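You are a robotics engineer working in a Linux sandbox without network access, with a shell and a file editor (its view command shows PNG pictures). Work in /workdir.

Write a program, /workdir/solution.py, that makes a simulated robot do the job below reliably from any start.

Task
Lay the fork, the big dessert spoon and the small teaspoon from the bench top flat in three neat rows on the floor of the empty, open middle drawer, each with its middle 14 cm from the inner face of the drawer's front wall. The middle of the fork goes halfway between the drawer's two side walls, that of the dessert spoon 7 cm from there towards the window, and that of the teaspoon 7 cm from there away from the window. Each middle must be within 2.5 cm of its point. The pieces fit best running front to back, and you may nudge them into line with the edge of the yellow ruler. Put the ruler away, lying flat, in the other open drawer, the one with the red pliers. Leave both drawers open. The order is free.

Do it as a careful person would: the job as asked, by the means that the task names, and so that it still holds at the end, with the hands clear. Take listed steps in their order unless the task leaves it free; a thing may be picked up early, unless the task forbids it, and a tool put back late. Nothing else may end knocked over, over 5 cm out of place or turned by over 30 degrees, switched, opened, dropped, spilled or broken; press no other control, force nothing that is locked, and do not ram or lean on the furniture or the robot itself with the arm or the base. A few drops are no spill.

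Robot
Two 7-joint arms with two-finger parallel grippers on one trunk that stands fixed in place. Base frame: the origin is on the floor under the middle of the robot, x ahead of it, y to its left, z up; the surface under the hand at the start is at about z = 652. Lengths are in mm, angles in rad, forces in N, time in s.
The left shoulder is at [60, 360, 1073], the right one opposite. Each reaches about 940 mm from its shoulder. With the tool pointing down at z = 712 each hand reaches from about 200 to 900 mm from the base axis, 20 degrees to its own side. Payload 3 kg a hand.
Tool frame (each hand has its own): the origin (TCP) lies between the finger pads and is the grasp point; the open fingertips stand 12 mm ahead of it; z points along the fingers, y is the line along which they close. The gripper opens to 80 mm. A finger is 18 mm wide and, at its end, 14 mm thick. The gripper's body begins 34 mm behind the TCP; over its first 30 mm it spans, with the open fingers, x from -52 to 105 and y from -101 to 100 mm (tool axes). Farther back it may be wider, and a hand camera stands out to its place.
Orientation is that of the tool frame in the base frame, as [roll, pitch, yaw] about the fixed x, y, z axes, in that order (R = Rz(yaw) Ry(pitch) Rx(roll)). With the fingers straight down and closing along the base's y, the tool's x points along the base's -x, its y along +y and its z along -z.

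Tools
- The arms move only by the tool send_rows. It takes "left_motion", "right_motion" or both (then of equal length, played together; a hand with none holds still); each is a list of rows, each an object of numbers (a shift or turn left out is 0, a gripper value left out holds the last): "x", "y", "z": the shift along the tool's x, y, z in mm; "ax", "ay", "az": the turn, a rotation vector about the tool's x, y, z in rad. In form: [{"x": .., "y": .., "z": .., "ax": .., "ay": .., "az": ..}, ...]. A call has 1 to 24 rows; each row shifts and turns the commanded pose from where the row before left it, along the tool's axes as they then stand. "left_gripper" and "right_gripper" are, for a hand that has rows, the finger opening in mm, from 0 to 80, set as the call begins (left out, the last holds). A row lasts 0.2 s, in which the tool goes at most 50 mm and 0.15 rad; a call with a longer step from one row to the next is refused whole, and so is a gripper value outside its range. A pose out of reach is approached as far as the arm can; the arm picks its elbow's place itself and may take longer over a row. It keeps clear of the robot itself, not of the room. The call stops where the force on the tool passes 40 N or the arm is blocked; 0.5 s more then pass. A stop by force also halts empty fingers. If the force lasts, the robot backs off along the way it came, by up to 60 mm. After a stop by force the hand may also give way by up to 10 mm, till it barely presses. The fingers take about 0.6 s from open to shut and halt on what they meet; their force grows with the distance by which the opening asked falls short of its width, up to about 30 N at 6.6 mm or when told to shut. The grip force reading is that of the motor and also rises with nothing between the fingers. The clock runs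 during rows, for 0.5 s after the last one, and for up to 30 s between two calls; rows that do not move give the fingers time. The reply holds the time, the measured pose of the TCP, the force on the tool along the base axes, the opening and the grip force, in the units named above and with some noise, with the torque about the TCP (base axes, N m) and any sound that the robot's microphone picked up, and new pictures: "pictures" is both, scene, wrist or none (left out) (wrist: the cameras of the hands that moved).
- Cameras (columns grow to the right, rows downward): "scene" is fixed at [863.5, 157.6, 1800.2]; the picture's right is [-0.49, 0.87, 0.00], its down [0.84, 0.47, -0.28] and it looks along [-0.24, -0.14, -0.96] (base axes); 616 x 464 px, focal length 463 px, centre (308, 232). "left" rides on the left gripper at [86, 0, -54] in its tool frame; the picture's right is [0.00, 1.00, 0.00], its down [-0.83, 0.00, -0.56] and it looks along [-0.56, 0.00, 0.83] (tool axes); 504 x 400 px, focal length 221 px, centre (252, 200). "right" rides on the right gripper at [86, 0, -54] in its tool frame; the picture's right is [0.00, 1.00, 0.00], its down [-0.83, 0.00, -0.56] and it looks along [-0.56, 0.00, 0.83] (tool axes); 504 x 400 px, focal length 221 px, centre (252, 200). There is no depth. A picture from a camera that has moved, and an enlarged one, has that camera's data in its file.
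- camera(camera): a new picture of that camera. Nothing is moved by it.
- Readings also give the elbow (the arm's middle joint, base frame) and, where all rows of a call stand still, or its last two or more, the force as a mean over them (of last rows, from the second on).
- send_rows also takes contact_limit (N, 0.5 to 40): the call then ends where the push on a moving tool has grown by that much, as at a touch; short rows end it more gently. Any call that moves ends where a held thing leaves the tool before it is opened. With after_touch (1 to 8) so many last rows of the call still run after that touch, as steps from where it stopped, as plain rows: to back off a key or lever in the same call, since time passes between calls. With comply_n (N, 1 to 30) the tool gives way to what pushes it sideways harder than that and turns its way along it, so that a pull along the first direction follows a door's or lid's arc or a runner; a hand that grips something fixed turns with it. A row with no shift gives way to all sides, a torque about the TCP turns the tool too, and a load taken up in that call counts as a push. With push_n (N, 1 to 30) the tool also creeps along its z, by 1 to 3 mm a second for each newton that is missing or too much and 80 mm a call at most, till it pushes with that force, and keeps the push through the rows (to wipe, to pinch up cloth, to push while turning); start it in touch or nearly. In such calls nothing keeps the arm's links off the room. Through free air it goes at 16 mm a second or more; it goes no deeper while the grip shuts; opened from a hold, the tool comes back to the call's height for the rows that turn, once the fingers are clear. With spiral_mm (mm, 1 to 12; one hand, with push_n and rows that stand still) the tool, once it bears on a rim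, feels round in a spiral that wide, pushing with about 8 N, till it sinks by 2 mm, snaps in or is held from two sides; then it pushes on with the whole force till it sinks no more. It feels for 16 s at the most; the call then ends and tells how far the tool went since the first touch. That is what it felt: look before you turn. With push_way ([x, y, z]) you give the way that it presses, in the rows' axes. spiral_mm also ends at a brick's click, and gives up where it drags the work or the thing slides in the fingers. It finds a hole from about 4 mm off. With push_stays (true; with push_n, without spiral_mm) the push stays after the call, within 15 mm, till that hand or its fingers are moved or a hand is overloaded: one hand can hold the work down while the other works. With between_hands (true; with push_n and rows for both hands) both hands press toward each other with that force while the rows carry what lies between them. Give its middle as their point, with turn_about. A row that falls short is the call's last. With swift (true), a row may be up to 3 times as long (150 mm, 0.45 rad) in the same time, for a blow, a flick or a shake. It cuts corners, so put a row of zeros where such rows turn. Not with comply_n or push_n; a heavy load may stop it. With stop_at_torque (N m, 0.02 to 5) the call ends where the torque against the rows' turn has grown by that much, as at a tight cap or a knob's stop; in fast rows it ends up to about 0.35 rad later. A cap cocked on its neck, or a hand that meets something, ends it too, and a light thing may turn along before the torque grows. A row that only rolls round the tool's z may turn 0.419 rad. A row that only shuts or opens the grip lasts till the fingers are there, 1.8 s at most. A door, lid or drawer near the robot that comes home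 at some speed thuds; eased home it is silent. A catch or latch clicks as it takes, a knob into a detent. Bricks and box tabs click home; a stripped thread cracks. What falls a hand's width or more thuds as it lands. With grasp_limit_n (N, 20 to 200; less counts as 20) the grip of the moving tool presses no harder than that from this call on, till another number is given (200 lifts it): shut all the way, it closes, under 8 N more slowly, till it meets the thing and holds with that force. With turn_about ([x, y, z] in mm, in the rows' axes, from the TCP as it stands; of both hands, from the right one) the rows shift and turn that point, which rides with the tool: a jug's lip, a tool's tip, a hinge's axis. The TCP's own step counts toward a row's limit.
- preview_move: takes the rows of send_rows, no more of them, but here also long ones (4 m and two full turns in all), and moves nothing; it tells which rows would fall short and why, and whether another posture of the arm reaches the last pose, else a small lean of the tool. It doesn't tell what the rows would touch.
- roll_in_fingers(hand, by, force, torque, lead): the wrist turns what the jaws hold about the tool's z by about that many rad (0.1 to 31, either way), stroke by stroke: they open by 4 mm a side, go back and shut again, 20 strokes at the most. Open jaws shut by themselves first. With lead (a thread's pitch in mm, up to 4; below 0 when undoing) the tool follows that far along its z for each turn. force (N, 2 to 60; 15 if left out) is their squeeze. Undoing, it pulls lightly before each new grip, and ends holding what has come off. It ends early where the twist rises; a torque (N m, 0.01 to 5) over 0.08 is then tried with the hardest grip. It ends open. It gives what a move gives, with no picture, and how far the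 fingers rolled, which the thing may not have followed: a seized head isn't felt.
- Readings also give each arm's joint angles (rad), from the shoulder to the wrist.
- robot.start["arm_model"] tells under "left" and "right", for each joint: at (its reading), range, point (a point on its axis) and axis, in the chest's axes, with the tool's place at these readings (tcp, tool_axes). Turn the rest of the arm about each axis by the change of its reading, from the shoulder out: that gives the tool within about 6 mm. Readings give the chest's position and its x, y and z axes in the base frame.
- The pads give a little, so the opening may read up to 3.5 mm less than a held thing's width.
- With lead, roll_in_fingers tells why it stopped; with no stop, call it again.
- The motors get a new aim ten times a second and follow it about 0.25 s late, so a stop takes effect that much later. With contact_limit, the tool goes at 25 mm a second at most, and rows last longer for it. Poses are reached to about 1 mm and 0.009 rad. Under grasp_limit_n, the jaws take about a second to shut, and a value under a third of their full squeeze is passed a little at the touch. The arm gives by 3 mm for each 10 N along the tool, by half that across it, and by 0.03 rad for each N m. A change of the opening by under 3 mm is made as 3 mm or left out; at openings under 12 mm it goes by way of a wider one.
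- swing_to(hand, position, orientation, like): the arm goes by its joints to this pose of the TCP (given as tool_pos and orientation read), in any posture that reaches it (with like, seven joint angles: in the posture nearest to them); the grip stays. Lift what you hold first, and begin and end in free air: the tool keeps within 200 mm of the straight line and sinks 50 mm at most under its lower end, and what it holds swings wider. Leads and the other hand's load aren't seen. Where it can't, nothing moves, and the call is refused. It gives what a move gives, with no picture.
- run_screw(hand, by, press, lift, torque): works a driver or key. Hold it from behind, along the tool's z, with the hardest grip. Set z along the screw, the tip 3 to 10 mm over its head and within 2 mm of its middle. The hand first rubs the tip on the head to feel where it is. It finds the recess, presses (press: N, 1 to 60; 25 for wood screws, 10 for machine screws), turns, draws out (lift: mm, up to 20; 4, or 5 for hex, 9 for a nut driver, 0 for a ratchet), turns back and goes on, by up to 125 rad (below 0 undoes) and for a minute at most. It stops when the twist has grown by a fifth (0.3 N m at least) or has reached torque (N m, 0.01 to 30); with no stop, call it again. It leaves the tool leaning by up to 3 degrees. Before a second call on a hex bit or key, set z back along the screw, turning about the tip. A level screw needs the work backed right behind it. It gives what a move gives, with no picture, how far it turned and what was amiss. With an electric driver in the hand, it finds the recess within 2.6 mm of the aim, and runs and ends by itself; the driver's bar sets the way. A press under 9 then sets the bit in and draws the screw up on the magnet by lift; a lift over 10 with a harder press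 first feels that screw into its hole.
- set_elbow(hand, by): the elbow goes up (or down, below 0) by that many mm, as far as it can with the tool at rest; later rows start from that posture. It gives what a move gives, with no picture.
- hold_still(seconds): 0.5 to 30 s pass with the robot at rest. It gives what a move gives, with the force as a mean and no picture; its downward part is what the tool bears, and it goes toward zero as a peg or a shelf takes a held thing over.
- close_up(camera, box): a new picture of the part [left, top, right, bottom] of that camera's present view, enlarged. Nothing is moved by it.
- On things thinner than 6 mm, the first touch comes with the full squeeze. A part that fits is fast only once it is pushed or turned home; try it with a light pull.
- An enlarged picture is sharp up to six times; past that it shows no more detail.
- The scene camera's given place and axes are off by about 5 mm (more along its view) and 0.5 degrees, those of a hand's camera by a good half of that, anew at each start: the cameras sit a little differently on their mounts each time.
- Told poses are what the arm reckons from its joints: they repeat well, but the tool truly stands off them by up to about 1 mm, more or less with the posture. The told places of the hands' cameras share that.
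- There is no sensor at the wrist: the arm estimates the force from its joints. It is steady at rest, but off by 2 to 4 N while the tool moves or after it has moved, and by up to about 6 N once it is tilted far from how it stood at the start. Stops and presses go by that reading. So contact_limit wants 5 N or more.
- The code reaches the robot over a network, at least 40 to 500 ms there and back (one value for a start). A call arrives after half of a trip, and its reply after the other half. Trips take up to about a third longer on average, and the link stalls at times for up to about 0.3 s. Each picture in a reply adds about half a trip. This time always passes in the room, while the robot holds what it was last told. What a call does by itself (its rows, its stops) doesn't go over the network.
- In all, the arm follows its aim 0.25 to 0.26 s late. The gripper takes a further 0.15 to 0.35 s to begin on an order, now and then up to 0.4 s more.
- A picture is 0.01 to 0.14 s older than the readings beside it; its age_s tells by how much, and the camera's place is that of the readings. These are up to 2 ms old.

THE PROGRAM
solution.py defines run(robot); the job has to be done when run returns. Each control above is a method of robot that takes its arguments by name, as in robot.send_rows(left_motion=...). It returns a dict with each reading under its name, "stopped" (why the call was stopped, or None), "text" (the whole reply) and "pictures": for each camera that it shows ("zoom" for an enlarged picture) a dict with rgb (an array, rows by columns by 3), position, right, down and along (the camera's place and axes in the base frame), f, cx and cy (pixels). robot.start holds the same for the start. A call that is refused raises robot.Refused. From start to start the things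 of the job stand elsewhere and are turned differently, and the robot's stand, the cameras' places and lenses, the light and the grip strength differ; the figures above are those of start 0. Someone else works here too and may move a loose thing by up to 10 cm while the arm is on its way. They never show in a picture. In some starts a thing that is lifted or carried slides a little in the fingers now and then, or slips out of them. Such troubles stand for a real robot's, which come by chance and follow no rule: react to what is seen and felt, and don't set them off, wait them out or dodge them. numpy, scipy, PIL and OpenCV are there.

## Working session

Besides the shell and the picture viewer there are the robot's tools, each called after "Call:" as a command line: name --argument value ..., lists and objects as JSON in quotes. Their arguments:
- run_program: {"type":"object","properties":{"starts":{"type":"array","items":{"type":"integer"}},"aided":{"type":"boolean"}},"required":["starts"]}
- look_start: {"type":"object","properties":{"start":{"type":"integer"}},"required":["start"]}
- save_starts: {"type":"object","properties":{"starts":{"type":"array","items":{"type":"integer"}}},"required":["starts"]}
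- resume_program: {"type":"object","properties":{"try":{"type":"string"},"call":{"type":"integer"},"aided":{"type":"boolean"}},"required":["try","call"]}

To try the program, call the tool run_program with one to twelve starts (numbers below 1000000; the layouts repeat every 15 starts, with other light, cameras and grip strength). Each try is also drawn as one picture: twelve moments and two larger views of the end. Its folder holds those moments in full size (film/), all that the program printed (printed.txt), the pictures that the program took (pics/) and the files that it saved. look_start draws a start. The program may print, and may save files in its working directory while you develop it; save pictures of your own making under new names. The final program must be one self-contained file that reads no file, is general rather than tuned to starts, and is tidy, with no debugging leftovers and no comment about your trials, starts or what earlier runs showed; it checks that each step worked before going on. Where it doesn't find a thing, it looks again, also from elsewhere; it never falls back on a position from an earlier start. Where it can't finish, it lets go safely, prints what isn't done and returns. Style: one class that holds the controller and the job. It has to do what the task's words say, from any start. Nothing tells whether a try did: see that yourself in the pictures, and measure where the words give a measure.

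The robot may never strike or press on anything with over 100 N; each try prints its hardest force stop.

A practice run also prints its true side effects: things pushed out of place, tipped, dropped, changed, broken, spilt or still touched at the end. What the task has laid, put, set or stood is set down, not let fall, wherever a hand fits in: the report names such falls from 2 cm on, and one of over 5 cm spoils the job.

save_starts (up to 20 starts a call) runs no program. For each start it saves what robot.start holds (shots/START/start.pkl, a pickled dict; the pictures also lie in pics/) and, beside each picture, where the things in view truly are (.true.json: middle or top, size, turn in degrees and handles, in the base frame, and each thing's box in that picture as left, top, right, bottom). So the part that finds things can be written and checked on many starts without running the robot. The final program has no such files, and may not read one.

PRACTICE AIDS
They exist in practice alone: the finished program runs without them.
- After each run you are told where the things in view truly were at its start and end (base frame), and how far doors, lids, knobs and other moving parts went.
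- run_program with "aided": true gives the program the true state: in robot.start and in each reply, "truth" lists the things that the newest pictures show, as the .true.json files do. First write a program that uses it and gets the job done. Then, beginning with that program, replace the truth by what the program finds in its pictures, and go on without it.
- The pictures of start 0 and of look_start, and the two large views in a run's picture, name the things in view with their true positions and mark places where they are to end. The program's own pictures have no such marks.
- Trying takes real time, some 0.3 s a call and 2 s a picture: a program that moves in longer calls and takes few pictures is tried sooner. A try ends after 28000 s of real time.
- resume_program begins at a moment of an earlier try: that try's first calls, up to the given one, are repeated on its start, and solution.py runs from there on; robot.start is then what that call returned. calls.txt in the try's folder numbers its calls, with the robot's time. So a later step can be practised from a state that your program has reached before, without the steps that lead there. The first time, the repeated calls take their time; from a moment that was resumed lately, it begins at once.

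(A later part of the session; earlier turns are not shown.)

```bash
cd /workdir && ls && ls dev runs && wc -l dev/*.py && cat dev/vis.py
```

```text
__pycache__
dev
pics
runs
shots
solution.py
start0
dev:
aid1.py
base.py
ctl.py
ds.py
e1.py
e2.py
geo.py
mont.py
prof.py
prof2.py
tv.py
tv2.py
tv3.py
vis.py

runs:
002_start0
003_start1
003_start3
004_start8
005_start3
006_start0
006_start1
006_start10
006_start12
006_start13
006_start14
006_start2
006_start4
006_start5
006_start6
006_start7
006_start9
   36 dev/aid1.py
   40 dev/base.py
  410 dev/ctl.py
   20 dev/ds.py
   22 dev/e1.py
   61 dev/e2.py
   38 dev/geo.py
   13 dev/mont.py
   19 dev/prof.py
   64 dev/prof2.py
   26 dev/tv.py
   16 dev/tv2.py
   11 dev/tv3.py
  246 dev/vis.py
 1022 total
import itertools
from types import SimpleNamespace

import cv2
import numpy as np
from scipy.spatial.transform import Rotation

# ---------------------------------------------------------------- shapes (mm)

# A thing's rim from its handle end to its head, as it lies: (along, half width, height).
FORK_RIM = np.array([(-96.5, 1.5, 2), (-93.5, 4.2, 2), (-88, 5.4, 1), (-55, 4.8, 2), (-20, 3.4, 5.5), (12, 2.1, 8.5),
                     (20, 4.3, 7), (30, 8.6, 5), (38, 11.6, 3), (50, 12.3, 1), (62, 11.6, 2), (79, 11.4, 9),
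                     (96.5, 10.8, 20)])
SPOON_RIM = np.array([(-93.5, 1.5, 1.5), (-91, 4.4, 2), (-86, 5.7, 1), (-60, 5.4, 1.5), (-20, 3.7, 8), (20, 2.4, 13.5),
                      (32, 3.1, 14), (37, 8.2, 13.5), (45, 14.8, 12), (55, 19, 10), (65, 19.5, 9.5), (75, 17.3, 9.5),
                      (85, 12.4, 9.5), (92, 5.4, 8), (94.5, 1.2, 8)])
RULER_RIM = np.array([(-156, 0, 3), (-156, 17, 3), (156, 17, 3), (156, 0, 3)], float)
RIMS = {"fork": FORK_RIM, "dessert spoon": SPOON_RIM, "teaspoon": 0.742 * SPOON_RIM, "ruler": RULER_RIM}
CUTLERY = ("fork", "dessert spoon", "teaspoon")

# A drawer's own frame: origin on its floor, at the middle of the front wall's inner face, x to the back.
HALF_INSIDE, WALL, WALL_HEIGHT = 190, 12, 73
PANEL_FRONT, PANEL_BACK, PANEL_HALF, PANEL_HEIGHT = -31, -11, 208, 103
BENCH_HEIGHT, BENCH_THICKNESS, FLOOR_UNDER_BENCH = 800, 43, 148

# One finger in the tool frame, y counted outward from its gripping face: the pad's edge, the whole silhouette.
PAD_EDGES = [[(9, 0, 11.3), (9, 9, 11.3), (9, 9, -3.7), (-9, 8.6, -3.5), (-9, 0, -3.5), (-9, 0, 2.5)],
             [(9, 9, 11.3), (9, 13.8, 11.3), (9, 13.8, -3.8)]]
FINGER = np.array([(9, -4, 13.5), (9, 16, 13.5), (9, 17, -2), (10, 28, -19), (11, 28, -34), (-10, 9, -29),
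                   (-10, 12, -18), (-9, -2, -6), (-9, -2, 15)])


def polyline(corners, pitch):
    """Points about `pitch` apart along a chain of corners, and the direction at each."""
    points, ways = [], []
    for a, b in zip(corners[:-1], corners[1:]):
        a, b = np.array(a, float), np.array(b, float)
        length = np.linalg.norm(b - a)
        n = max(1, round(length / pitch))
        points += [a + (b - a) * (k + 0.5) / n for k in range(n)]
        ways += [(b - a) / length] * n
    return np.array(points), np.array(ways)


def edge_model(chains, pitch, halo=0.0):
    """Edges to look for. With a halo, edges that far outside the chains count against a match."""
    points, ways = (np.vstack(part) for part in zip(*(polyline(chain, pitch) for chain in chains)))
    weights = np.ones(len(points))
    if halo:
        weights += 2 * ways[:, 1] ** 2
        outward = np.cross([0, 0, 1], ways)
        points, ways = np.vstack([points, points + halo * outward]), np.vstack([ways, ways])
        weights = np.concatenate([weights, -0.7 * weights])
    return SimpleNamespace(points=points, ways=ways, weights=weights)


def rim_model(rim, pitch=5):
    return edge_model([rim, rim[::-1] * [1, -1, 1]], pitch, halo=7)


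def drawer_model():
    across = [[(x, -half, z), (x, half, z)] for x, half, z in
              [(PANEL_FRONT, PANEL_HALF, PANEL_HEIGHT), (PANEL_BACK, PANEL_HALF, PANEL_HEIGHT),
               (PANEL_BACK, HALF_INSIDE, WALL_HEIGHT), (0, HALF_INSIDE, 0)]]
    side = [[(0, HALF_INSIDE + WALL, WALL_HEIGHT), (230, HALF_INSIDE + WALL, WALL_HEIGHT)],
            [(0, HALF_INSIDE + WALL, WALL_HEIGHT), (230, HALF_INSIDE + WALL, WALL_HEIGHT)],
            [(230, HALF_INSIDE, 0), (0, HALF_INSIDE, 0), (0, HALF_INSIDE, WALL_HEIGHT)],
            [(PANEL_FRONT, PANEL_HALF, PANEL_HEIGHT), (PANEL_BACK, PANEL_HALF, PANEL_HEIGHT),
             (PANEL_BACK, PANEL_HALF, WALL_HEIGHT)]]
    return edge_model(across + side + [np.array(chain) * [1, -1, 1] for chain in side], 20)


MODELS = {name: rim_model(rim) for name, rim in RIMS.items()}
DRAWER_MODEL = drawer_model()
BENCH_MODEL = edge_model([[(0, -250, z), (0, 250, z)] for z in (0, -BENCH_THICKNESS)], 12)

# ---------------------------------------------------------------- geometry


def wrap(angle, centre=0.0):
    return (angle - centre + np.pi) % (2 * np.pi) - np.pi + centre


def turned(points, yaw):
    """Points (..., 3) turned about the vertical; yaw may be an array that broadcasts against them."""
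    c, s = np.cos(yaw), np.sin(yaw)
    x, y, z = np.moveaxis(np.asarray(points, float), -1, 0)
    return np.stack(np.broadcast_arrays(c * x - s * y, s * x + c * y, z), -1)


def to_base(pose, points):
    """Points given in the frame pose = (x, y, z, yaw), in the base frame."""
    return turned(points, pose[3]) + pose[:3]


def to_local(pose, points):
    return turned(np.asarray(points, float) - pose[:3], -pose[3])


def grid(*axes):
    return np.array(list(itertools.product(*axes)), float)

# ---------------------------------------------------------------- vision


def edge_field(channels, knee):
    """Edge direction as a doubled-angle vector, of length near 1 where the gradient is well over the knee."""
    gy, gx = np.gradient(cv2.GaussianBlur(channels, (0, 0), 0.6).reshape(*channels.shape[:2], -1), axis=(0, 1))
    xx, xy, yy = (gx * gx).mean(2), (gx * gy).mean(2), (gy * gy).mean(2)
    return np.dstack([xx - yy, 2 * xy]) / (xx + yy + knee ** 2)[..., None]


def make_view(picture, tcp, axes, opening, camera_shift):
    """A hand camera's picture with its edge fields and the mask of what the hand leaves in sight."""
    logs = np.log(picture["rgb"].astype(np.float32) + 12)
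    red, green, blue = np.moveaxis(cv2.GaussianBlur(logs, (0, 0), 0.8), 2, 0)
    yellow = (green - blue) - 1.3 * np.abs(red - green)
    view = SimpleNamespace(
        origin=picture["position"] + axes @ camera_shift, f=picture["f"],
        axes=np.array([picture["right"], picture["down"], picture["along"]]),
        centre=np.array([picture["cx"], picture["cy"]]) - 0.5, tcp=tcp, tool_axes=axes, opening=opening,
        red=(red - green) - 1.3 * np.abs(green - blue) > 0.45, yellow=yellow,
        fields={"wood": edge_field(logs, 0.03), "steel": edge_field(logs, 0.06), "yellow": edge_field(yellow, 0.05)})
    view.clear = np.ones(yellow.shape, np.float32)
    for side in (1, -1):
        finger = (FINGER + [0, opening / 2, 0]) * [1, side, 1]
        cv2.fillPoly(view.clear, [project(view, tcp + finger @ axes.T).round().astype(np.int32)], 0)
    view.clear[int(project(view, tcp + axes @ [20, 0, -33.2])[1]):] = 0
    return view


def project(view, points):
    seen = (points - view.origin) @ view.axes.T
    return view.centre + view.f * seen[..., :2] / np.maximum(seen[..., 2:], 1.0)


def on_plane(view, pixels, height):
    """Where the rays through these pixels meet a level plane."""
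    rays = np.column_stack([(pixels - view.centre) / view.f, np.ones(len(pixels))]) @ view.axes
    return view.origin + rays * (height - view.origin[2]) / np.minimum(rays[:, 2:], -0.05)


def layer(view, kind, blur=0.0, mask=None):
    """An edge field together with where it can be trusted, ready for match()."""
    mask = view.clear if mask is None else mask
    field = np.dstack([view.fields[kind] * mask[..., None], mask]).astype(np.float32)
    return view, cv2.GaussianBlur(field, (0, 0), blur) if blur else field


def match(layers, points, ways, weights):
    """How well each of a batch of placed edge models lies on the pictures' edges, and its share in sight."""
    score = sight = 0.0
    for view, field in layers:
        at = project(view, points).astype(np.float32)
        du, dv = np.moveaxis(project(view, points + ways) - at, -1, 0)
        found = cv2.remap(field, at[..., 0], at[..., 1], cv2.INTER_LINEAR)
        agree = (found[..., 0] * (dv * dv - du * du) - found[..., 1] * 2 * du * dv) / (du * du + dv * dv + 1e-9)
        score, sight = score + agree @ weights, sight + found[..., 2] @ weights.clip(0)
    whole = len(layers) * weights.clip(0).sum()
    return score / np.maximum(0.7 * sight + 0.3 * whole, 0.6 * whole), sight / whole


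def match_poses(layers, model, poses):
    results = []
    for part in np.array_split(poses, 1 + len(poses) // 2000):
        yaw = part[:, 3:]
        results.append(match(layers, turned(model.points, yaw) + part[:, None, :3], turned(model.ways, yaw),
                             model.weights))
    return (np.concatenate(column) for column in zip(*results))


def refine(layers, model, poses, steps, scales):
    """Pattern search from each pose; steps = (along, across, up, yaw) in the model's own frame."""
    moves = grid(*[(0, -step, step) if step else (0,) for step in steps])
    for scale in scales:
        trials = np.repeat(poses[:, None], len(moves), 1)
        trials[..., :3] += turned(scale * moves[:, :3], poses[:, 3:])
        trials[..., 3] += scale * moves[:, 3]
        scores, _ = match_poses(layers, model, trials.reshape(-1, 4))
        poses = trials[np.arange(len(poses)), scores.reshape(len(poses), -1).argmax(1)]
    return poses


def best_apart(poses, scores, count, reach):
    """The best poses, none within `reach` mm and 0.2 rad of a better one."""
    poses, kept = poses[np.argsort(-scores)], []
    while len(poses) and len(kept) < count:
        kept.append(poses[0])
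        poses = poses[(np.linalg.norm(poses[:, :2] - poses[0, :2], axis=1) > reach)
                      | (np.abs(wrap(poses[:, 3] - poses[0, 3])) > 0.2)]
    return np.array(kept)


def fit_furniture(views, model, starts, steps):
    """The pose of a piece of furniture that fits the views best, from a grid of starts, and its score."""
    coarse, sharp = ([layer(view, "wood", blur) for view in views] for blur in (2.0, 0))
    scores, _ = match_poses(coarse, model, starts)
    poses = refine(coarse, model, best_apart(starts, scores, 12, 8), steps, (1, 1, 0.5))
    poses = refine(sharp, model, poses, steps, (0.5, 0.5, 0.25, 0.25, 0.12))
    scores, _ = match_poses(sharp, model, poses)
    return poses[scores.argmax()], scores.max()


def camera_offset(views):
    """Where a hand's camera truly sits, against its told place (tool axes), by where it sees the finger pads."""
    def score(shifts, blur):
        total = 0.0
        for view in views:
            pads = edge_model([(np.array(chain) + [0, view.opening / 2, 0]) * [1, side, 1]
                               for chain in PAD_EDGES for side in (1, -1)], 1.5)
            points = view.tcp + (pads.points - shifts[:, None]) @ view.tool_axes.T
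            total += match([layer(view, "steel", blur, np.ones_like(view.clear))], points,
                           pads.ways @ view.tool_axes.T, pads.weights)[0]
        return total / len(views)

    shifts = grid(*[np.arange(-7, 7.1, 1.0)] * 3)
    shifts = shifts[score(shifts, 1.0).argmax()] + grid(*[np.arange(-1, 1.1, 0.25)] * 3)
    scores = score(shifts, 0)
    return shifts[scores.argmax()], scores.max()


def sightings(view, mask, name, height):
    """The likeliest poses of a thing on a level surface that the mask shows, as (score, sight, pose)."""
    kind, model = "yellow" if name == "ruler" else "steel", MODELS[name]
    broad = layer(view, kind, 2.5, mask)[1]
    strength = np.hypot(broad[..., 0], broad[..., 1])
    rows, columns = np.nonzero(strength[::3, ::3] > 0.25)
    if not len(rows):
        return []
    pixels = 3.0 * np.column_stack([columns, rows])
    normal = 0.5 * np.arctan2(broad[3 * rows, 3 * columns, 1], broad[3 * rows, 3 * columns, 0])
    spots = on_plane(view, pixels, height + 5)
    ways = on_plane(view, pixels + np.column_stack([-np.sin(normal), np.cos(normal)]), height + 5) - spots
    yaws = np.arctan2(ways[:, 1], ways[:, 0])
    spots[:, 2] = height
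    anchor = np.array([0, 17, 0] if name == "ruler" else [-20, 0, 0])
    starts = np.vstack([np.column_stack([spots - turned(anchor, yaw), yaw]) for yaw in (yaws, yaws + np.pi)])
    coarse, sharp = [layer(view, kind, 1.8, mask)], [layer(view, kind, 0, mask)]
    poses = best_apart(starts, next(match_poses(coarse, model, starts)), 24, 14)
    poses = refine(coarse, model, poses, (4, 1.5, 0, 0.02), (2, 2, 1, 1, 1))
    poses = refine(sharp, model, poses, (4, 1.5, 0, 0.02), (1, 0.5, 0.5, 0.25, 0.25))
    return sorted(zip(*match_poses(sharp, model, poses), poses), key=lambda found: -found[0])


CAMERA_PLACE = np.array([86, 0, -54])
CAMERA_AXES = np.array([[0, 1, 0], [-0.826, 0, -0.563], [-0.563, 0, 0.826]])
```

```bash
cd /workdir && cat dev/ctl.py dev/aid1.py dev/ds.py
```

```text
# ---------------------------------------------------------------- the hand

TIP = 12.0                                     # the fingertips stand this far ahead of the TCP
SHOULDERS = {"left": np.array([60, 360, 1073]), "right": np.array([60, -360, 1073])}
WRIST_BACK, WRIST_SIDE, WRIST_REACH = 207, 88, 690
YAW_CENTRE, YAW_SPAN = {"left": -0.85, "right": 0.85}, 2.55
HAND_BODY = np.vstack([grid((-33, 33), (-101, 101), (-34, -100)), grid((-52, 105), (-30, 30), (-40, -100)),
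                       grid((-50, 50), (-50, 50), (-250,))])

# ---------------------------------------------------------------- the job

FROM_FRONT = 140
ROWS = {"fork": 0, "dessert spoon": 70, "teaspoon": -70}   # towards the window, which is at the bench's left end
BALANCE = {"fork": -12, "dessert spoon": -8, "teaspoon": -6, "ruler": 0}
GRIP_SPAN = {"fork": (-84, 12), "dessert spoon": (-80, 22), "teaspoon": (-58, 14), "ruler": (-144, 144)}
HOVER, LOW, CARRY = 110, 40, 44                # heights of the TCP over a surface


def tool_axes(yaw, lean):
    """Fingers down, hand turned by yaw (0: camera on the robot's side), fingers leant away from the camera."""
    angles = np.stack(np.broadcast_arrays(yaw, -np.asarray(lean)), -1)
    return Rotation.from_euler("ZY", angles).as_matrix() * [-1, 1, -1]


def in_reach(hand, poses):
    """Which hand poses (x, y, z, yaw, lean) the arm reaches with a bent elbow and room in its last joint."""
    fingers = tool_axes(poses[:, 3], poses[:, 4])[..., 2]
    arm = poses[:, :3] - WRIST_BACK * fingers - SHOULDERS[hand]
    along = (arm * fingers).sum(1)
    across = np.linalg.norm(arm - along[:, None] * fingers, axis=1) - WRIST_SIDE
    turn = wrap(poses[:, 3] - YAW_CENTRE[hand])
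    return (np.hypot(along, across) < WRIST_REACH) & (np.abs(turn) < YAW_SPAN)


def rim_at(name, along):
    """Half width and height of a thing at places along it."""
    rim = RIMS[name][1:-1]
    return np.interp(along, rim[:, 0], rim[:, 1]), np.interp(along, rim[:, 0], rim[:, 2])


def outline(name):
    return MODELS[name].points[MODELS[name].weights > 0]


def box_gap(poses, half_length, half_width, points):
    """For level boxes about the poses: the distance to the nearest of the points, below 0 for one inside."""
    if not len(points):
        return np.full(len(poses), np.inf)
    local = np.abs(turned(points - poses[:, None, :3], -poses[:, 3:4]))
    return np.maximum(local[..., 0] - np.reshape(half_length, (-1, 1)),
                      local[..., 1] - np.reshape(half_width, (-1, 1))).min(1)


class Job:
    def __init__(self, robot):
        self.robot = robot
        self.readings = dict(robot.start)
        self.camera_shift = {hand: np.zeros(3) for hand in SHOULDERS}
        self.bench = None
        self.drawers = {}
        self.things = {}
        self.goals = {}
        self.set_down = set()
        self.pliers = np.zeros((0, 3))

    def note(self, *a):
        pass

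    # ------------------------------------------------------------ moving

    def frame(self, hand):
        return (np.array(self.readings[f"{hand}_tool_pos"], float),
                Rotation.from_euler("xyz", self.readings[f"{hand}_orientation"]).as_matrix())

    def pose(self, hand):
        tcp, axes = self.frame(hand)
        yaw = wrap(np.arctan2(-axes[0, 1], axes[1, 1]), YAW_CENTRE[hand])
        return np.array([*tcp, yaw, np.arctan2(turned(axes[:, 2], -yaw)[0], -axes[2, 2])])

    def width(self, hand):
        return self.readings[f"{hand}_gripper_width"]

    def send(self, hand, rows, **options):
        reply = self.robot.send_rows(**{f"{hand}_motion": rows}, **options)
        self.readings.update(reply)
        return reply["stopped"]

    def move(self, hand, target, pace=45.0, **options):
        """Go straight to (x, y, z, yaw, lean), easing in and out. Tells whether the hand got there."""
        start, target = self.pose(hand), np.array(target, float)
        target[3] = wrap(target[3], YAW_CENTRE[hand])
        way = target - start
        count = int(np.ceil(1.25 * max(np.linalg.norm(way[:3]) / pace, np.hypot(*way[3:]) / 0.13, 0.1)))
        speed = np.minimum(1.0, 5 * np.minimum(np.arange(count) + 0.5, count - 0.5 - np.arange(count)) / count)
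        tcp, axes = self.frame(hand)
        rows = []
        for stage in start + np.outer(np.cumsum(speed) / speed.sum(), way):
            next_axes = tool_axes(*stage[3:])
            step = [*(axes.T @ (stage[:3] - tcp)), *Rotation.from_matrix(axes.T @ next_axes).as_rotvec()]
            rows.append(dict(zip(("x", "y", "z", "ax", "ay", "az"), map(float, step))))
            tcp, axes = stage[:3], next_axes
        for first in range(0, count, 24):
            stopped = self.send(hand, rows[first:first + 24], **options)
            if stopped:
                self.note('stop', stopped[:70], self.pose(hand), target)
                return False
        miss = self.pose(hand) - target
        if not (np.linalg.norm(miss[:3]) < 6 and np.hypot(*miss[3:]) < 0.05): self.note('MISS', miss, target)
        return np.linalg.norm(miss[:3]) < 6 and np.hypot(*miss[3:]) < 0.05

    def rise(self, hand, height, pace=45.0):
        target = self.pose(hand)
        if target[2] >= height - 3:
            return True
        target[2] = height
        return self.move(hand, target, pace)

    def travel(self, hand, target, opening=None):
        """Take the empty hand to a pose, over the top of the furniture unless the straight way is clear."""
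        target = np.array(target, float)
        target[3] = wrap(target[3], YAW_CENTRE[hand])
        options = {} if opening is None else {f"{hand}_gripper": float(opening)}
        line = np.linspace(self.pose(hand), target, 20)
        low = line[:, 2] < self.bench[2] + CARRY
        if self.room(line, fingers=True).min() < 5:
            above = target.copy()
            above[2] = max(target[2], self.bench[2] + HOVER - 30)
            if not (self.rise(hand, self.bench[2] + HOVER - 30) and self.move(hand, above, **options)):
                return False
            if above[2] == target[2]:
                return True
        return self.move(hand, target, **options)

    def set_jaws(self, hand, opening):
        self.send(hand, [{}] * 3, **{f"{hand}_gripper": float(opening)})
        return self.width(hand)

    def touch_down(self, hand, target, force=6):
        """Sink gently on the target's vertical until something is felt. Tells how far over the target that was."""
        deeper = np.array(target, float) - [0, 0, 7, 0, 0]
        for _ in range(3):
            before = self.pose(hand)[2]
            self.move(hand, deeper, pace=5, contact_limit=force)
            height = self.pose(hand)[2]
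            if height < target[2] + 2.5 or before - height < 2:
                break
        return height - target[2]

    # ------------------------------------------------------------ room for the hand

    def room(self, poses, fingers=False):
        """How far the hand's body stays from the bench and the drawers at each pose."""
        shape = np.vstack([HAND_BODY, grid((-12, 12), (-55, 55), (TIP + 20,))]) if fingers else HAND_BODY
        points = poses[:, None, :3] + shape @ np.swapaxes(tool_axes(poses[:, 3], poses[:, 4]), 1, 2)
        return self.point_room(points).min(1)

    def point_room(self, points):
        on_bench = to_local(self.bench, points)
        over_drawers = []
        for drawer in self.drawers.values():
            x, y, z = np.moveaxis(to_local(drawer, points), -1, 0)
            over_drawers.append(np.maximum(z - PANEL_HEIGHT, np.minimum(np.minimum(x, z), HALF_INSIDE - np.abs(y))))
        return np.minimum(np.maximum(-on_bench[..., 0], on_bench[..., 2]), np.max(over_drawers, axis=0))

    def neighbours(self, name, height):
        """Outline points of the other things that lie on the surface at this height."""
        points = np.vstack([self.pliers] + [to_base(pose, outline(other))
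                                            for other, pose in self.things.items() if other != name])
        return points[np.abs(points[:, 2] - height) < 60]

    def plan_grasp(self, name, hand):
        """The best way to pinch a thing where it lies, clear of its neighbours and of the furniture, or None."""
        thing, flat = self.things[name], name == "ruler"
        first, last = GRIP_SPAN[name]
        step = 12 if flat else 4
        alongs = [s for s in BALANCE[name] + step * np.arange(-40, 40) if first <= s <= last]
        gaps = [(12, 12), (8, 8), (5, 5), (3, 3), (3, 9), (9, 3), (4, 22), (22, 4), (4, 40), (40, 4)]
        table = grid(alongs, (0, np.pi), (0,) if flat else (0, -0.25, 0.25, -0.5, 0.5), (0, -0.17, 0.17, -0.3, 0.3, -0.45),
                     range(len(gaps)))
        along, flip, skew, lean, which = table.T
        left, right = np.array(gaps)[which.astype(int)].T
        half, height = rim_at(name, along)
        opening = 2 * (half + 9 * np.abs(np.sin(skew))) / np.cos(skew) + left + right
        yaw = wrap(thing[3] + flip + skew, YAW_CENTRE[hand])
        spot = to_base(thing, np.outer(along, [1, 0, 0])) + turned(np.outer((left - right) / 2, [0, 1, 0]), yaw)
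        spot[:, 2] += TIP * np.cos(lean) + 9 * np.abs(np.sin(lean))
        spot -= turned(np.outer(5 * np.sin(lean), [1, 0, 0]), yaw)
        poses = np.column_stack([spot, yaw, lean])
        room = self.room(poses)
        good = (opening <= 80) & (room > 5) & in_reach(hand, poses) & in_reach(hand, poses + [0, 0, HOVER - TIP, 0, 0])
        facing_back = np.cos(yaw - self.bench[3]) < -0.05
        cost = (np.abs(along - BALANCE[name]) / (25 if flat else 12) + 8 * np.abs(skew) + 12 * np.abs(lean)
                + 8 / np.minimum(left, right) + np.abs(left - right) / 12 + np.maximum(0, 14 - room) / 3
                + (1.0 * facing_back if flat else 1.5 * (flip > 0) + 1.0 * facing_back))
        ranked = np.flatnonzero(good)
        if not len(ranked):
            return None
        gap = box_gap(poses[ranked], 9 + 15 * np.abs(lean[ranked]), opening[ranked] / 2 + 14, self.neighbours(name, thing[2]))
        cost = np.where(gap > 1.5, cost[ranked] + 12 / np.maximum(gap, 1.5), np.inf)
        if not np.isfinite(cost.min()):
            return None
        k = ranked[cost.argmin()]
        return SimpleNamespace(pose=poses[k], opening=opening[k], along=along[k], flip=flip[k], width=2 * half[k],
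                               lift=max(0.0, height[k] - 7.5), cost=cost.min(), gap=gap[cost.argmin()], skew=skew[k])

    def plan_set_down(self, name, hand, grasp, goal):
        """The hand pose that lays the held thing nearest to its goal with room for thing and hand, or None."""
        steps = np.array([0, -3, 3, -6, 6, -10, 10, -15, 15, -22, 22, -30, 30, -45, 45, -60, 60, -80, 80])
        table = grid(steps, steps, (0,), (0, np.pi))
        places = np.column_stack([to_base(goal, table[:, :3]), goal[3] + table[:, 3]])
        lean = grasp.pose[4]
        spot = places[:, :3] + turned([grasp.along, 0, 0], places[:, 3])
        spot[:, 2] += TIP * np.cos(lean) + 9 * abs(np.sin(lean))
        yaw = wrap(places[:, 3] + grasp.flip, YAW_CENTRE[hand])
        spot -= turned([5 * np.sin(lean), 0, 0], yaw)
        poses = np.column_stack([spot, yaw, np.full(len(yaw), lean)])
        others = self.neighbours(name, goal[2])
        length, half = RIMS[name][:, :2].max(0)
        rim = turned(outline(name)[::3] * [1, 1, 0] + [0, 0, 30], places[:, 3:]) + places[:, None, :3]
        good = ((self.room(poses) > 8) & (self.point_room(rim).min(1) > 10) & in_reach(hand, poses)
                & (box_gap(places, length, half, others) > 4) & (box_gap(poses, 9, grasp.width / 2 + 21, others) > 2))
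        turning = np.abs(yaw - self.pose(hand)[3]) if name == "ruler" else 10 * table[:, 3]
        cost = np.where(good, np.hypot(table[:, 0], table[:, 1]) + turning, np.inf)
        return poses[cost.argmin()] if good.any() else None

    # ------------------------------------------------------------ looking

    def picture(self, hand, region=None):
        """A view from the hand's camera, enlarged to the given points if there are any."""
        tcp, axes = self.frame(hand)
        if region is None:
            picture = self.robot.camera(camera=hand)["pictures"][hand]
        else:
            lens = self.robot.start["pictures"][hand]
            rows, columns = lens["rgb"].shape[:2]
            seen = ((region - tcp) @ axes - CAMERA_PLACE) @ CAMERA_AXES.T
            pixels = [lens["cx"], lens["cy"]] + lens["f"] * seen[:, :2] / np.maximum(seen[:, 2:], 1)
            pixels = pixels.clip(0, [columns, rows])
            size = np.array([columns, rows]) * np.clip((np.ptp(pixels, axis=0) / [columns, rows]).max(), 0.4, 1)
            corner = ((pixels.min(0) + pixels.max(0) - size) / 2).clip(0, [columns, rows] - size)
            box = [int(round(v)) for v in (*corner, *(corner + size))]
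            picture = self.robot.close_up(camera=hand, box=box)["pictures"]["zoom"]
        return picture, tcp, axes, self.width(hand)

    def view(self, hand, region=None):
        return make_view(*self.picture(hand, region), self.camera_shift[hand])

    def survey(self):
        """Calibrate the hand cameras, then find the bench's edge and both drawers."""
        stations = {"left": [(520, 270, 1010, 0, -0.3), (600, 170, 990, 0, -0.6)],
                    "right": [(520, -330, 1010, 0, -0.3), (600, -230, 990, 0, -0.6)]}
        shots = {hand: [] for hand in stations}
        for k in range(2):
            for hand in ("right", "left"):
                self.move(hand, stations[hand][k], **{f"{hand}_gripper": 80})
                shots[hand].append(self.picture(hand))
        views = {}
        for hand in stations:
            self.camera_shift[hand], score = camera_offset([make_view(*shot, np.zeros(3)) for shot in shots[hand]])
            self.note('camera', hand, self.camera_shift[hand], score)
            views[hand] = [make_view(*shot, self.camera_shift[hand]) for shot in shots[hand]]
        self.bench, score = fit_furniture(views["left"] + views["right"], BENCH_MODEL,
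                                          grid(np.arange(480, 800, 4), [0], [BENCH_HEIGHT], np.arange(-0.3, 0.31, 0.01)),
                                          (3, 0, 4, 0.005))
        self.note('bench', self.bench, score)
        for hand in stations:
            middle = stations[hand][1][1]
            starts = grid(np.arange(-400, -150, 5), middle + np.arange(-200, 201, 5), [-FLOOR_UNDER_BENCH])
            starts = np.column_stack([to_base(self.bench, starts), np.full(len(starts), self.bench[3])])
            self.drawers[hand], score = fit_furniture(views[hand], DRAWER_MODEL, starts, (3, 3, 0, 0))
            self.note('drawer', hand, self.drawers[hand], score)
            pixels = np.argwhere(views[hand][1].red & (views[hand][1].clear > 0))[:, ::-1]
            red = on_plane(views[hand][1], pixels, self.drawers[hand][2] + 10)
            local = to_local(self.drawers[hand], red)
            red = red[(local[:, 0] > 0) & (local[:, 0] < 300) & (np.abs(local[:, 1]) < HALF_INSIDE)]
            self.note('red', hand, len(red))
            if len(red) > 60:
                self.pliers = red[::len(red) // 60]
        for name, side in ROWS.items():
            self.goals[name] = np.array([*to_base(self.drawers["left"], [FROM_FRONT, side, 0]), self.bench[3]])
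        self.goals["ruler"] = np.array([*to_base(self.drawers["right"], [138, 0, 0]), self.bench[3] + np.pi / 2])

    def look_in_drawer(self, hand):
        drawer = self.drawers[hand]
        self.travel(hand, [*to_base(drawer, [190, 0, 270]), drawer[3], -0.45], 80)
        self.look(hand, to_base(drawer, grid((-5, 330), (-200, 200), (0,))))

    def look_on_bench(self, hand):
        y = to_local(self.bench, self.drawers[hand][:3])[1] + (0 if hand == "left" else 40)
        self.travel(hand, [*to_base(self.bench, [80, y, 240]), self.bench[3], -0.1], 80)
        self.look(hand, to_base(self.bench, grid((-30, 330), (y - 300, y + 300), (0,))) if hand == "left" else None)

    # ------------------------------------------------------------ picking and laying

    def approach(self, name, hand):
        """Bring the open fingers just over a thing, looking anew on the way down. Gives the grasp, or None."""
        height = HOVER
        for _ in range(8):
            grasp = self.plan_grasp(name, hand) if name in self.things else None
            if grasp is None:
                return None
            self.note('grasp', name, height, vars(grasp))
            expected, target = self.things[name], grasp.pose + [0, 0, height - TIP, 0, 0]
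            miss = self.pose(hand) - target
            if height == LOW and (np.hypot(*miss[:2]) > 15 or np.hypot(*miss[3:]) > 0.15):
                height = HOVER
                continue
            if not self.travel(hand, target, 80 if height == HOVER else grasp.opening):
                return None
            self.look(hand)
            if name not in self.things:
                return None
            shift = self.things[name] - expected
            if np.hypot(*shift[:2]) > 12 or abs(np.sin(shift[3])) > 0.1:
                self.note('MOVED', shift)
                self.rise(hand, grasp.pose[2] + HOVER - TIP)
                height = HOVER
            elif height == HOVER:
                height = LOW
            else:
                final = self.plan_grasp(name, hand)
                if final is not None and np.hypot(*(final.pose - target)[:2]) < 15 and np.hypot(*(final.pose - target)[3:]) < 0.15:
                    return final
        return None

    def pick(self, name, hand):
        """Pinch a thing and lift it a little. Gives the grasp if the thing came along."""
        grasp = self.approach(name, hand)
        if grasp is None:
            return None
        self.move(hand, grasp.pose + [0, 0, LOW - TIP - 2, 0, 0], pace=10, **{f"{hand}_gripper": float(grasp.opening)})
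        over = self.touch_down(hand, grasp.pose)
        self.note('touch', over, self.pose(hand) - grasp.pose)
        if over > 4:
            return None
        if grasp.lift > 1:
            self.move(hand, self.pose(hand) + [0, 0, grasp.lift, 0, 0], pace=5)
        width = self.set_jaws(hand, 0)
        self.note('closed', width, grasp.width, self.readings[f"{hand}_grip_force"])
        if not self.holds(hand, grasp) or width > grasp.width + 5:
            self.set_jaws(hand, grasp.opening)
            return None
        surface = self.things.pop(name)[2]
        self.set_down.discard(name)
        self.rise(hand, surface + CARRY, pace=15)
        self.held(name, hand, 'lifted')
        return grasp if self.holds(hand, grasp) else None

    def holds(self, hand, grasp):
        return self.width(hand) > max(1.2, grasp.width - 5.5)

    def lay(self, name, hand, grasp, goal):
        """Carry the held thing low to its goal, set it down by touch and let go. Tells whether it got there."""
        target = self.plan_set_down(name, hand, grasp, goal)
        self.note('lay', target)
        if target is None:
            return False
        here, over = self.pose(hand), target + [0, 0, CARRY - TIP, 0, 0]
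        stages = [over]
        if self.room(np.linspace(here, over, 20), fingers=True).min() < 5:
            top = self.bench[2] + CARRY
            start, end = to_local(self.bench, here[:3]), to_local(self.bench, over[:3])
            stages = [[*here[:2], top, *here[3:]], [*over[:2], top, *over[3:]], over]
            if start[0] > 0:
                stages[0] = [*to_base(self.bench, [min(start[0], 70), end[1], CARRY]), *over[3:]]
        for k, stage in enumerate(stages):
            arrived = self.move(hand, stage, pace=30)
            self.held(name, hand, f'stage{k}')
            if not (arrived and self.holds(hand, grasp)):
                return False
        over = self.touch_down(hand, target + [0, 0, grasp.lift, 0, 0])
        self.note('set', over, self.width(hand))
        if self.holds(hand, grasp):
            self.set_down.add(name)
        self.set_jaws(hand, self.width(hand) + 14)
        self.rise(hand, goal[2] + HOVER)
        return True

    def is_done(self, name):
        if name not in self.things or name not in self.set_down:
            return False
        miss = to_local(self.goals[name], self.things[name][:3])
        askew = abs(np.sin(self.things[name][3] - self.goals[name][3]))
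        return abs(miss[2]) < 20 and np.hypot(*miss[:2]) < (25 if name == "ruler" else 10) and askew < 0.1

    def put_away(self, names, hand):
        self.look_on_bench(hand)
        for _ in range(3 * len(names) + 2):
            if any(name not in self.things for name in names):
                self.look_in_drawer(hand)
            if any(name not in self.things for name in names):
                self.look_on_bench(hand)
            waiting = [name for name in names if name in self.things and not self.is_done(name)]
            waiting.sort(key=lambda name: self.things[name][2])
            name = next((name for name in waiting if self.plan_grasp(name, hand) is not None), None)
            self.note('=====', name, waiting)
            if name is None:
                break
            grasp = self.pick(name, hand)
            if grasp is not None and not self.lay(name, hand, grasp, self.goals[name]):
                self.note('LOST', name)
            self.rise(hand, self.pose(hand)[2] + 30)

    def run(self):
        self.survey()
        self.move("right", [*to_base(self.drawers["right"], [150, -40, 350]), 0, 0])
        self.put_away(CUTLERY, "left")
        self.move("left", [*to_base(self.drawers["left"], [130, 80, 350]), 0, 0])
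        self.put_away(("ruler",), "right")

import pickle, traceback
np.set_printoptions(precision=2, suppress=True, linewidth=200)
class Tap:
    def __init__(s, r): s.r=r; s.start=r.start; s.Refused=r.Refused; s.T={}; s.seen=[]; s.upd(r.start)
    def upd(s,rep):
        if 'truth' in rep:
            s.seen=[t['name'] for t in rep['truth']]
            for t in rep['truth']: s.T[t['name']]=t
        return rep
    def __getattr__(s,k): return lambda **kw: s.upd(getattr(s.r,k)(**kw))
class Dev(Job):
    def __init__(s,r):
        super().__init__(Tap(r)); s.data=[]; s.label='survey'; s.log=open('log.txt','w')
    def note(s,*a): print(f"{s.readings['t']:.0f}",*[round(float(x),2) if isinstance(x,(float,np.floating)) else ({k:np.round(v,2).tolist() for k,v in x.items()} if isinstance(x,dict) else x) for x in a],file=s.log,flush=True)
    def picture(s,hand,region=None):
        out=super().picture(hand,region); p=dict(out[0]); p['png']=cv2.imencode('.png',p.pop('rgb'))[1]
        s.data.append(dict(label=s.label,cam=hand,pic=p,truth=dict(s.robot.T),seen=list(s.robot.seen),pose={hand:out[1:]},shift=s.camera_shift[hand],bench=s.bench,drawers=dict(s.drawers),t=s.readings['t']))
        return out
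    def tr(s,n):
        t=s.robot.T.get(n); return None if t is None else (t['centre'],t['yaw'],t['tilt'])
    def held(s,name,hand,label):
        s.label=f'held {name} {label}'; s.picture(hand); t=s.robot.T[name]; p=s.pose(hand)
        s.note('held',name,label,'rel',to_local(p[:4],t['centre']).round(0),'dyaw',round(np.degrees(wrap(np.radians(t['yaw'])-p[3]))),'tilt',t['tilt'],'w',s.width(hand),name in s.robot.seen)
    def look(s,hand,region=None):
        s.label='look'; s.picture(hand,region)
        for n in (CUTLERY if hand=='left' else ('ruler',)):
            if n in s.robot.seen:
                t=s.robot.T[n]; new=np.array([*t['centre'][:2],800 if t['centre'][2]>780 else 652,np.radians(t['yaw'])])
                if n not in s.things or np.abs(new-s.things[n])[:2].max()>2: s.note('  see',n,s.tr(n))
                s.things[n]=new
def run(robot):
    j=Dev(robot)
    try: j.run()
    except Exception: j.note(traceback.format_exc()); print(traceback.format_exc()[-600:])
    pickle.dump(j.data,open('data.pkl','wb'))
import pickle, cv2, numpy as np, glob
def load(run):
    D=pickle.load(open(f'/workdir/runs/{run}/data.pkl','rb'))
    for d in D: d['pic']['rgb']=cv2.imdecode(d['pic'].pop('png'),1); d['run']=run
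    return D
def sheet(ims,out,cols=3,labels=None,scale=1):
    ims=[cv2.resize(np.ascontiguousarray(i),None,fx=scale,fy=scale,interpolation=cv2.INTER_AREA if scale<1 else cv2.INTER_CUBIC) if scale!=1 else np.ascontiguousarray(i).copy() for i in ims]
    ims=[cv2.cvtColor(i,cv2.COLOR_GRAY2RGB) if i.ndim==2 else i for i in ims]
    h=max(i.shape[0] for i in ims);w=max(i.shape[1] for i in ims)
    M=np.zeros((h*((len(ims)+cols-1)//cols),w*min(cols,len(ims)),3),np.uint8)
    for k,i in enumerate(ims):
        if labels: cv2.putText(i,str(labels[k]),(3,12),0,0.42,(0,255,0),1)
        M[h*(k//cols):h*(k//cols)+i.shape[0],w*(k%cols):w*(k%cols)+i.shape[1]]=i
    cv2.imwrite(out,M[...,::-1])
def shots(i):
    import json
    s=pickle.load(open(f'/workdir/shots/{i}/start.pkl','rb')); T={}
    for c in('scene','left','right'):
        for t in json.load(open(f'/workdir/shots/{i}/pics/000_{c}.true.json'))['things']: T[t['name']]=t
    return [dict(label='start',cam=c,pic=s['pictures'][c],truth=T,run=f's{i}',pose={h:(np.array(s[h+'_tool_pos']),None,80) for h in('left','right')}) for c in('left','right','scene')]
```

```bash
cd /workdir && for s in 7 13; do echo "=== $s"; grep -n -A60 "===== ruler" runs/006_start$s/log.txt | cut -c1-260 | head -70; cat runs/006_start$s/printed.txt | head; ls runs/006_start$s; done
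```

```text
=== 7
55:98 ===== ruler ['ruler']
56-98 grasp ruler 110 {'pose': [764.0, -230.0, 812.0, -0.93, 0.0], 'opening': 58.0, 'along': 0.0, 'flip': 0.0, 'width': 34.0, 'lift': 0.0, 'cost': 0.67, 'gap': inf, 'skew': 0.0}
57-102 grasp ruler 40 {'pose': [764.0, -230.0, 812.0, -0.93, 0.0], 'opening': 58.0, 'along': 0.0, 'flip': 0.0, 'width': 34.0, 'lift': 0.0, 'cost': 0.67, 'gap': inf, 'skew': 0.0}
58-107 stop stopped in row 9 (right hand): the force on the tool changed by as muc [ 763.9  -229.5   812.2    -0.93   -0.  ] [ 764.   -230.    805.     -0.93    0.  ]
59-107 touch 0.2 [-0.1  0.5  0.2 -0.  -0. ]
60-109 closed 33.0 34.0 21.4
61-110 held ruler lifted rel [  0.   0. -11.] dyaw 0 tilt 0 w 33.0 True
62-110 lay [ 518.99 -267.    666.48   -1.57    0.  ]
63-113 held ruler stage0 rel [  1.   1. -11.] dyaw 0 tilt 0 w 33.0 True
64-115 stop stopped in row 8 (right hand): the held thing left the tool; the comma [ 544.9  -266.4   846.6    -1.57   -0.  ] [ 518.99 -267.    846.48   -1.57    0.  ]
65-115 held ruler stage1 rel [  -1.    9. -194.] dyaw 5 tilt 0 w 0.0 True
66-115 LOST ruler
67-120   see ruler ([554.0, -265.0, 653.0], -85.0, 0)
68:120 ===== ruler ['ruler']
69-120 grasp ruler 110 {'pose': [536.07, -266.57, 664.0, -1.48, 0.0], 'opening': 78.0, 'along': 0.0, 'flip': 0.0, 'width': 34.0, 'lift': 0.0, 'cost': 6.72, 'gap': 81.97, 'skew': 0.0}
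70-124 grasp ruler 40 {'pose': [536.07, -266.57, 664.0, -1.48, 0.0], 'opening': 78.0, 'along': 0.0, 'flip': 0.0, 'width': 34.0, 'lift': 0.0, 'cost': 6.72, 'gap': 81.97, 'skew': 0.0}
71-129 stop stopped in row 8 (right hand): the force on the tool changed by as muc [ 536.3  -266.1   664.4    -1.48    0.  ] [ 536.07 -266.57  657.     -1.48    0.  ]
72-129 touch 0.4 [0.23 0.47 0.4  0.   0.  ]
73-131 closed 33.0 34.0 21.3
74-133 held ruler lifted rel [  0.  -0. -11.] dyaw 0 tilt 0 w 33.0 True
75-133 lay [ 518.99 -267.    666.48   -1.57    0.  ]
76-134 held ruler stage0 rel [  0.   0. -11.] dyaw 0 tilt 0 w 33.0 True
77-137 stop stopped in row 10 (right hand): the force on the tool changed by as mu [ 519.6  -266.8   664.3    -1.58    0.  ] [ 518.99 -267.    659.48   -1.57    0.  ]
78-137 set -2.18 33.0
79-145   see ruler ([520.0, -267.0, 653.0], -90.0, 0)
80-145 ===== None []
calls.txt
data.pkl
film
film.png
log.txt
pics
printed.txt
solution.py
=== 13
66:123 ===== ruler ['ruler']
67-123 grasp ruler 110 {'pose': [803.22, -149.82, 812.0, -0.75, 0.0], 'opening': 58.0, 'along': 12.0, 'flip': 3.14, 'width': 34.0, 'lift': 0.0, 'cost': 1.15, 'gap': inf, 'skew': 0.0}
68-125 grasp ruler 40 {'pose': [803.22, -149.82, 812.0, -0.75, 0.0], 'opening': 58.0, 'along': 12.0, 'flip': 3.14, 'width': 34.0, 'lift': 0.0, 'cost': 1.15, 'gap': inf, 'skew': 0.0}
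69-131 stop stopped in row 9 (right hand): the force on the tool changed by as muc [ 803.6  -149.5   812.5    -0.75    0.  ] [ 803.22 -149.82  805.     -0.75    0.  ]
70-131 touch 0.5 [ 0.38  0.32  0.5  -0.    0.  ]
71-134 closed 33.0 34.0 21.6
72-135 held ruler lifted rel [ 12.  -0. -11.] dyaw -180 tilt 0 w 33.0 True
73-135 lay [ 519.26 -202.6   661.52   -1.57    0.  ]
74-138 held ruler stage0 rel [ 11.  -0. -11.] dyaw -179 tilt 0 w 33.0 True
75-141 stop stopped in row 9 (right hand): the held thing left the tool; the comma [ 528.8  -201.3   840.4    -1.57    0.  ] [ 519.26 -202.6   841.52   -1.57    0.  ]
76-141 held ruler stage1 rel [  11.   30. -187.] dyaw 176 tilt 0 w 0.0 True
77-141 LOST ruler
78-146   see ruler ([559.0, -212.0, 653.0], 86.0, 0)
79:146 ===== ruler ['ruler']
80-146 grasp ruler 110 {'pose': [541.04, -210.74, 664.0, 1.5, 0.0], 'opening': 78.0, 'along': 0.0, 'flip': 0.0, 'width': 34.0, 'lift': 0.0, 'cost': 7.69, 'gap': 63.89, 'skew': 0.0}
81-150 grasp ruler 40 {'pose': [541.04, -210.74, 664.0, 1.5, 0.0], 'opening': 78.0, 'along': 0.0, 'flip': 0.0, 'width': 34.0, 'lift': 0.0, 'cost': 7.69, 'gap': 63.89, 'skew': 0.0}
82-156 stop stopped in row 8 (right hand): the force on the tool changed by as muc [ 540.3 -209.6  664.4    1.5   -0. ] [ 541.04 -210.74  657.      1.5     0.  ]
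83-156 touch 0.4 [-0.74  1.14  0.4   0.   -0.  ]
84-158 closed 33.0 34.0 21.9
85-159 held ruler lifted rel [ -1.   0. -11.] dyaw 0 tilt 0 w 33.0 True
86-159 lay [ 519.29 -214.6   661.52    1.57    0.  ]
87-161 held ruler stage0 rel [ -1.  -0. -11.] dyaw 0 tilt 0 w 33.0 True
88-164 stop stopped in row 9 (right hand): the force on the tool changed by as muc [ 518.8  -214.2   664.4     1.57    0.  ] [ 519.29 -214.6   654.52    1.57    0.  ]
89-165 stop stopped in row 3 (right hand): the force on the tool changed by as muc [ 519.1  -214.2   664.5     1.57    0.  ] [ 519.29 -214.6   654.52    1.57    0.  ]
90-165 set 2.98 33.0
91-173   see ruler ([520.0, -215.0, 653.0], 90.0, 0)
92-173 ===== None []
calls.txt
data.pkl
film
film.png
log.txt
pics
printed.txt
solution.py
```

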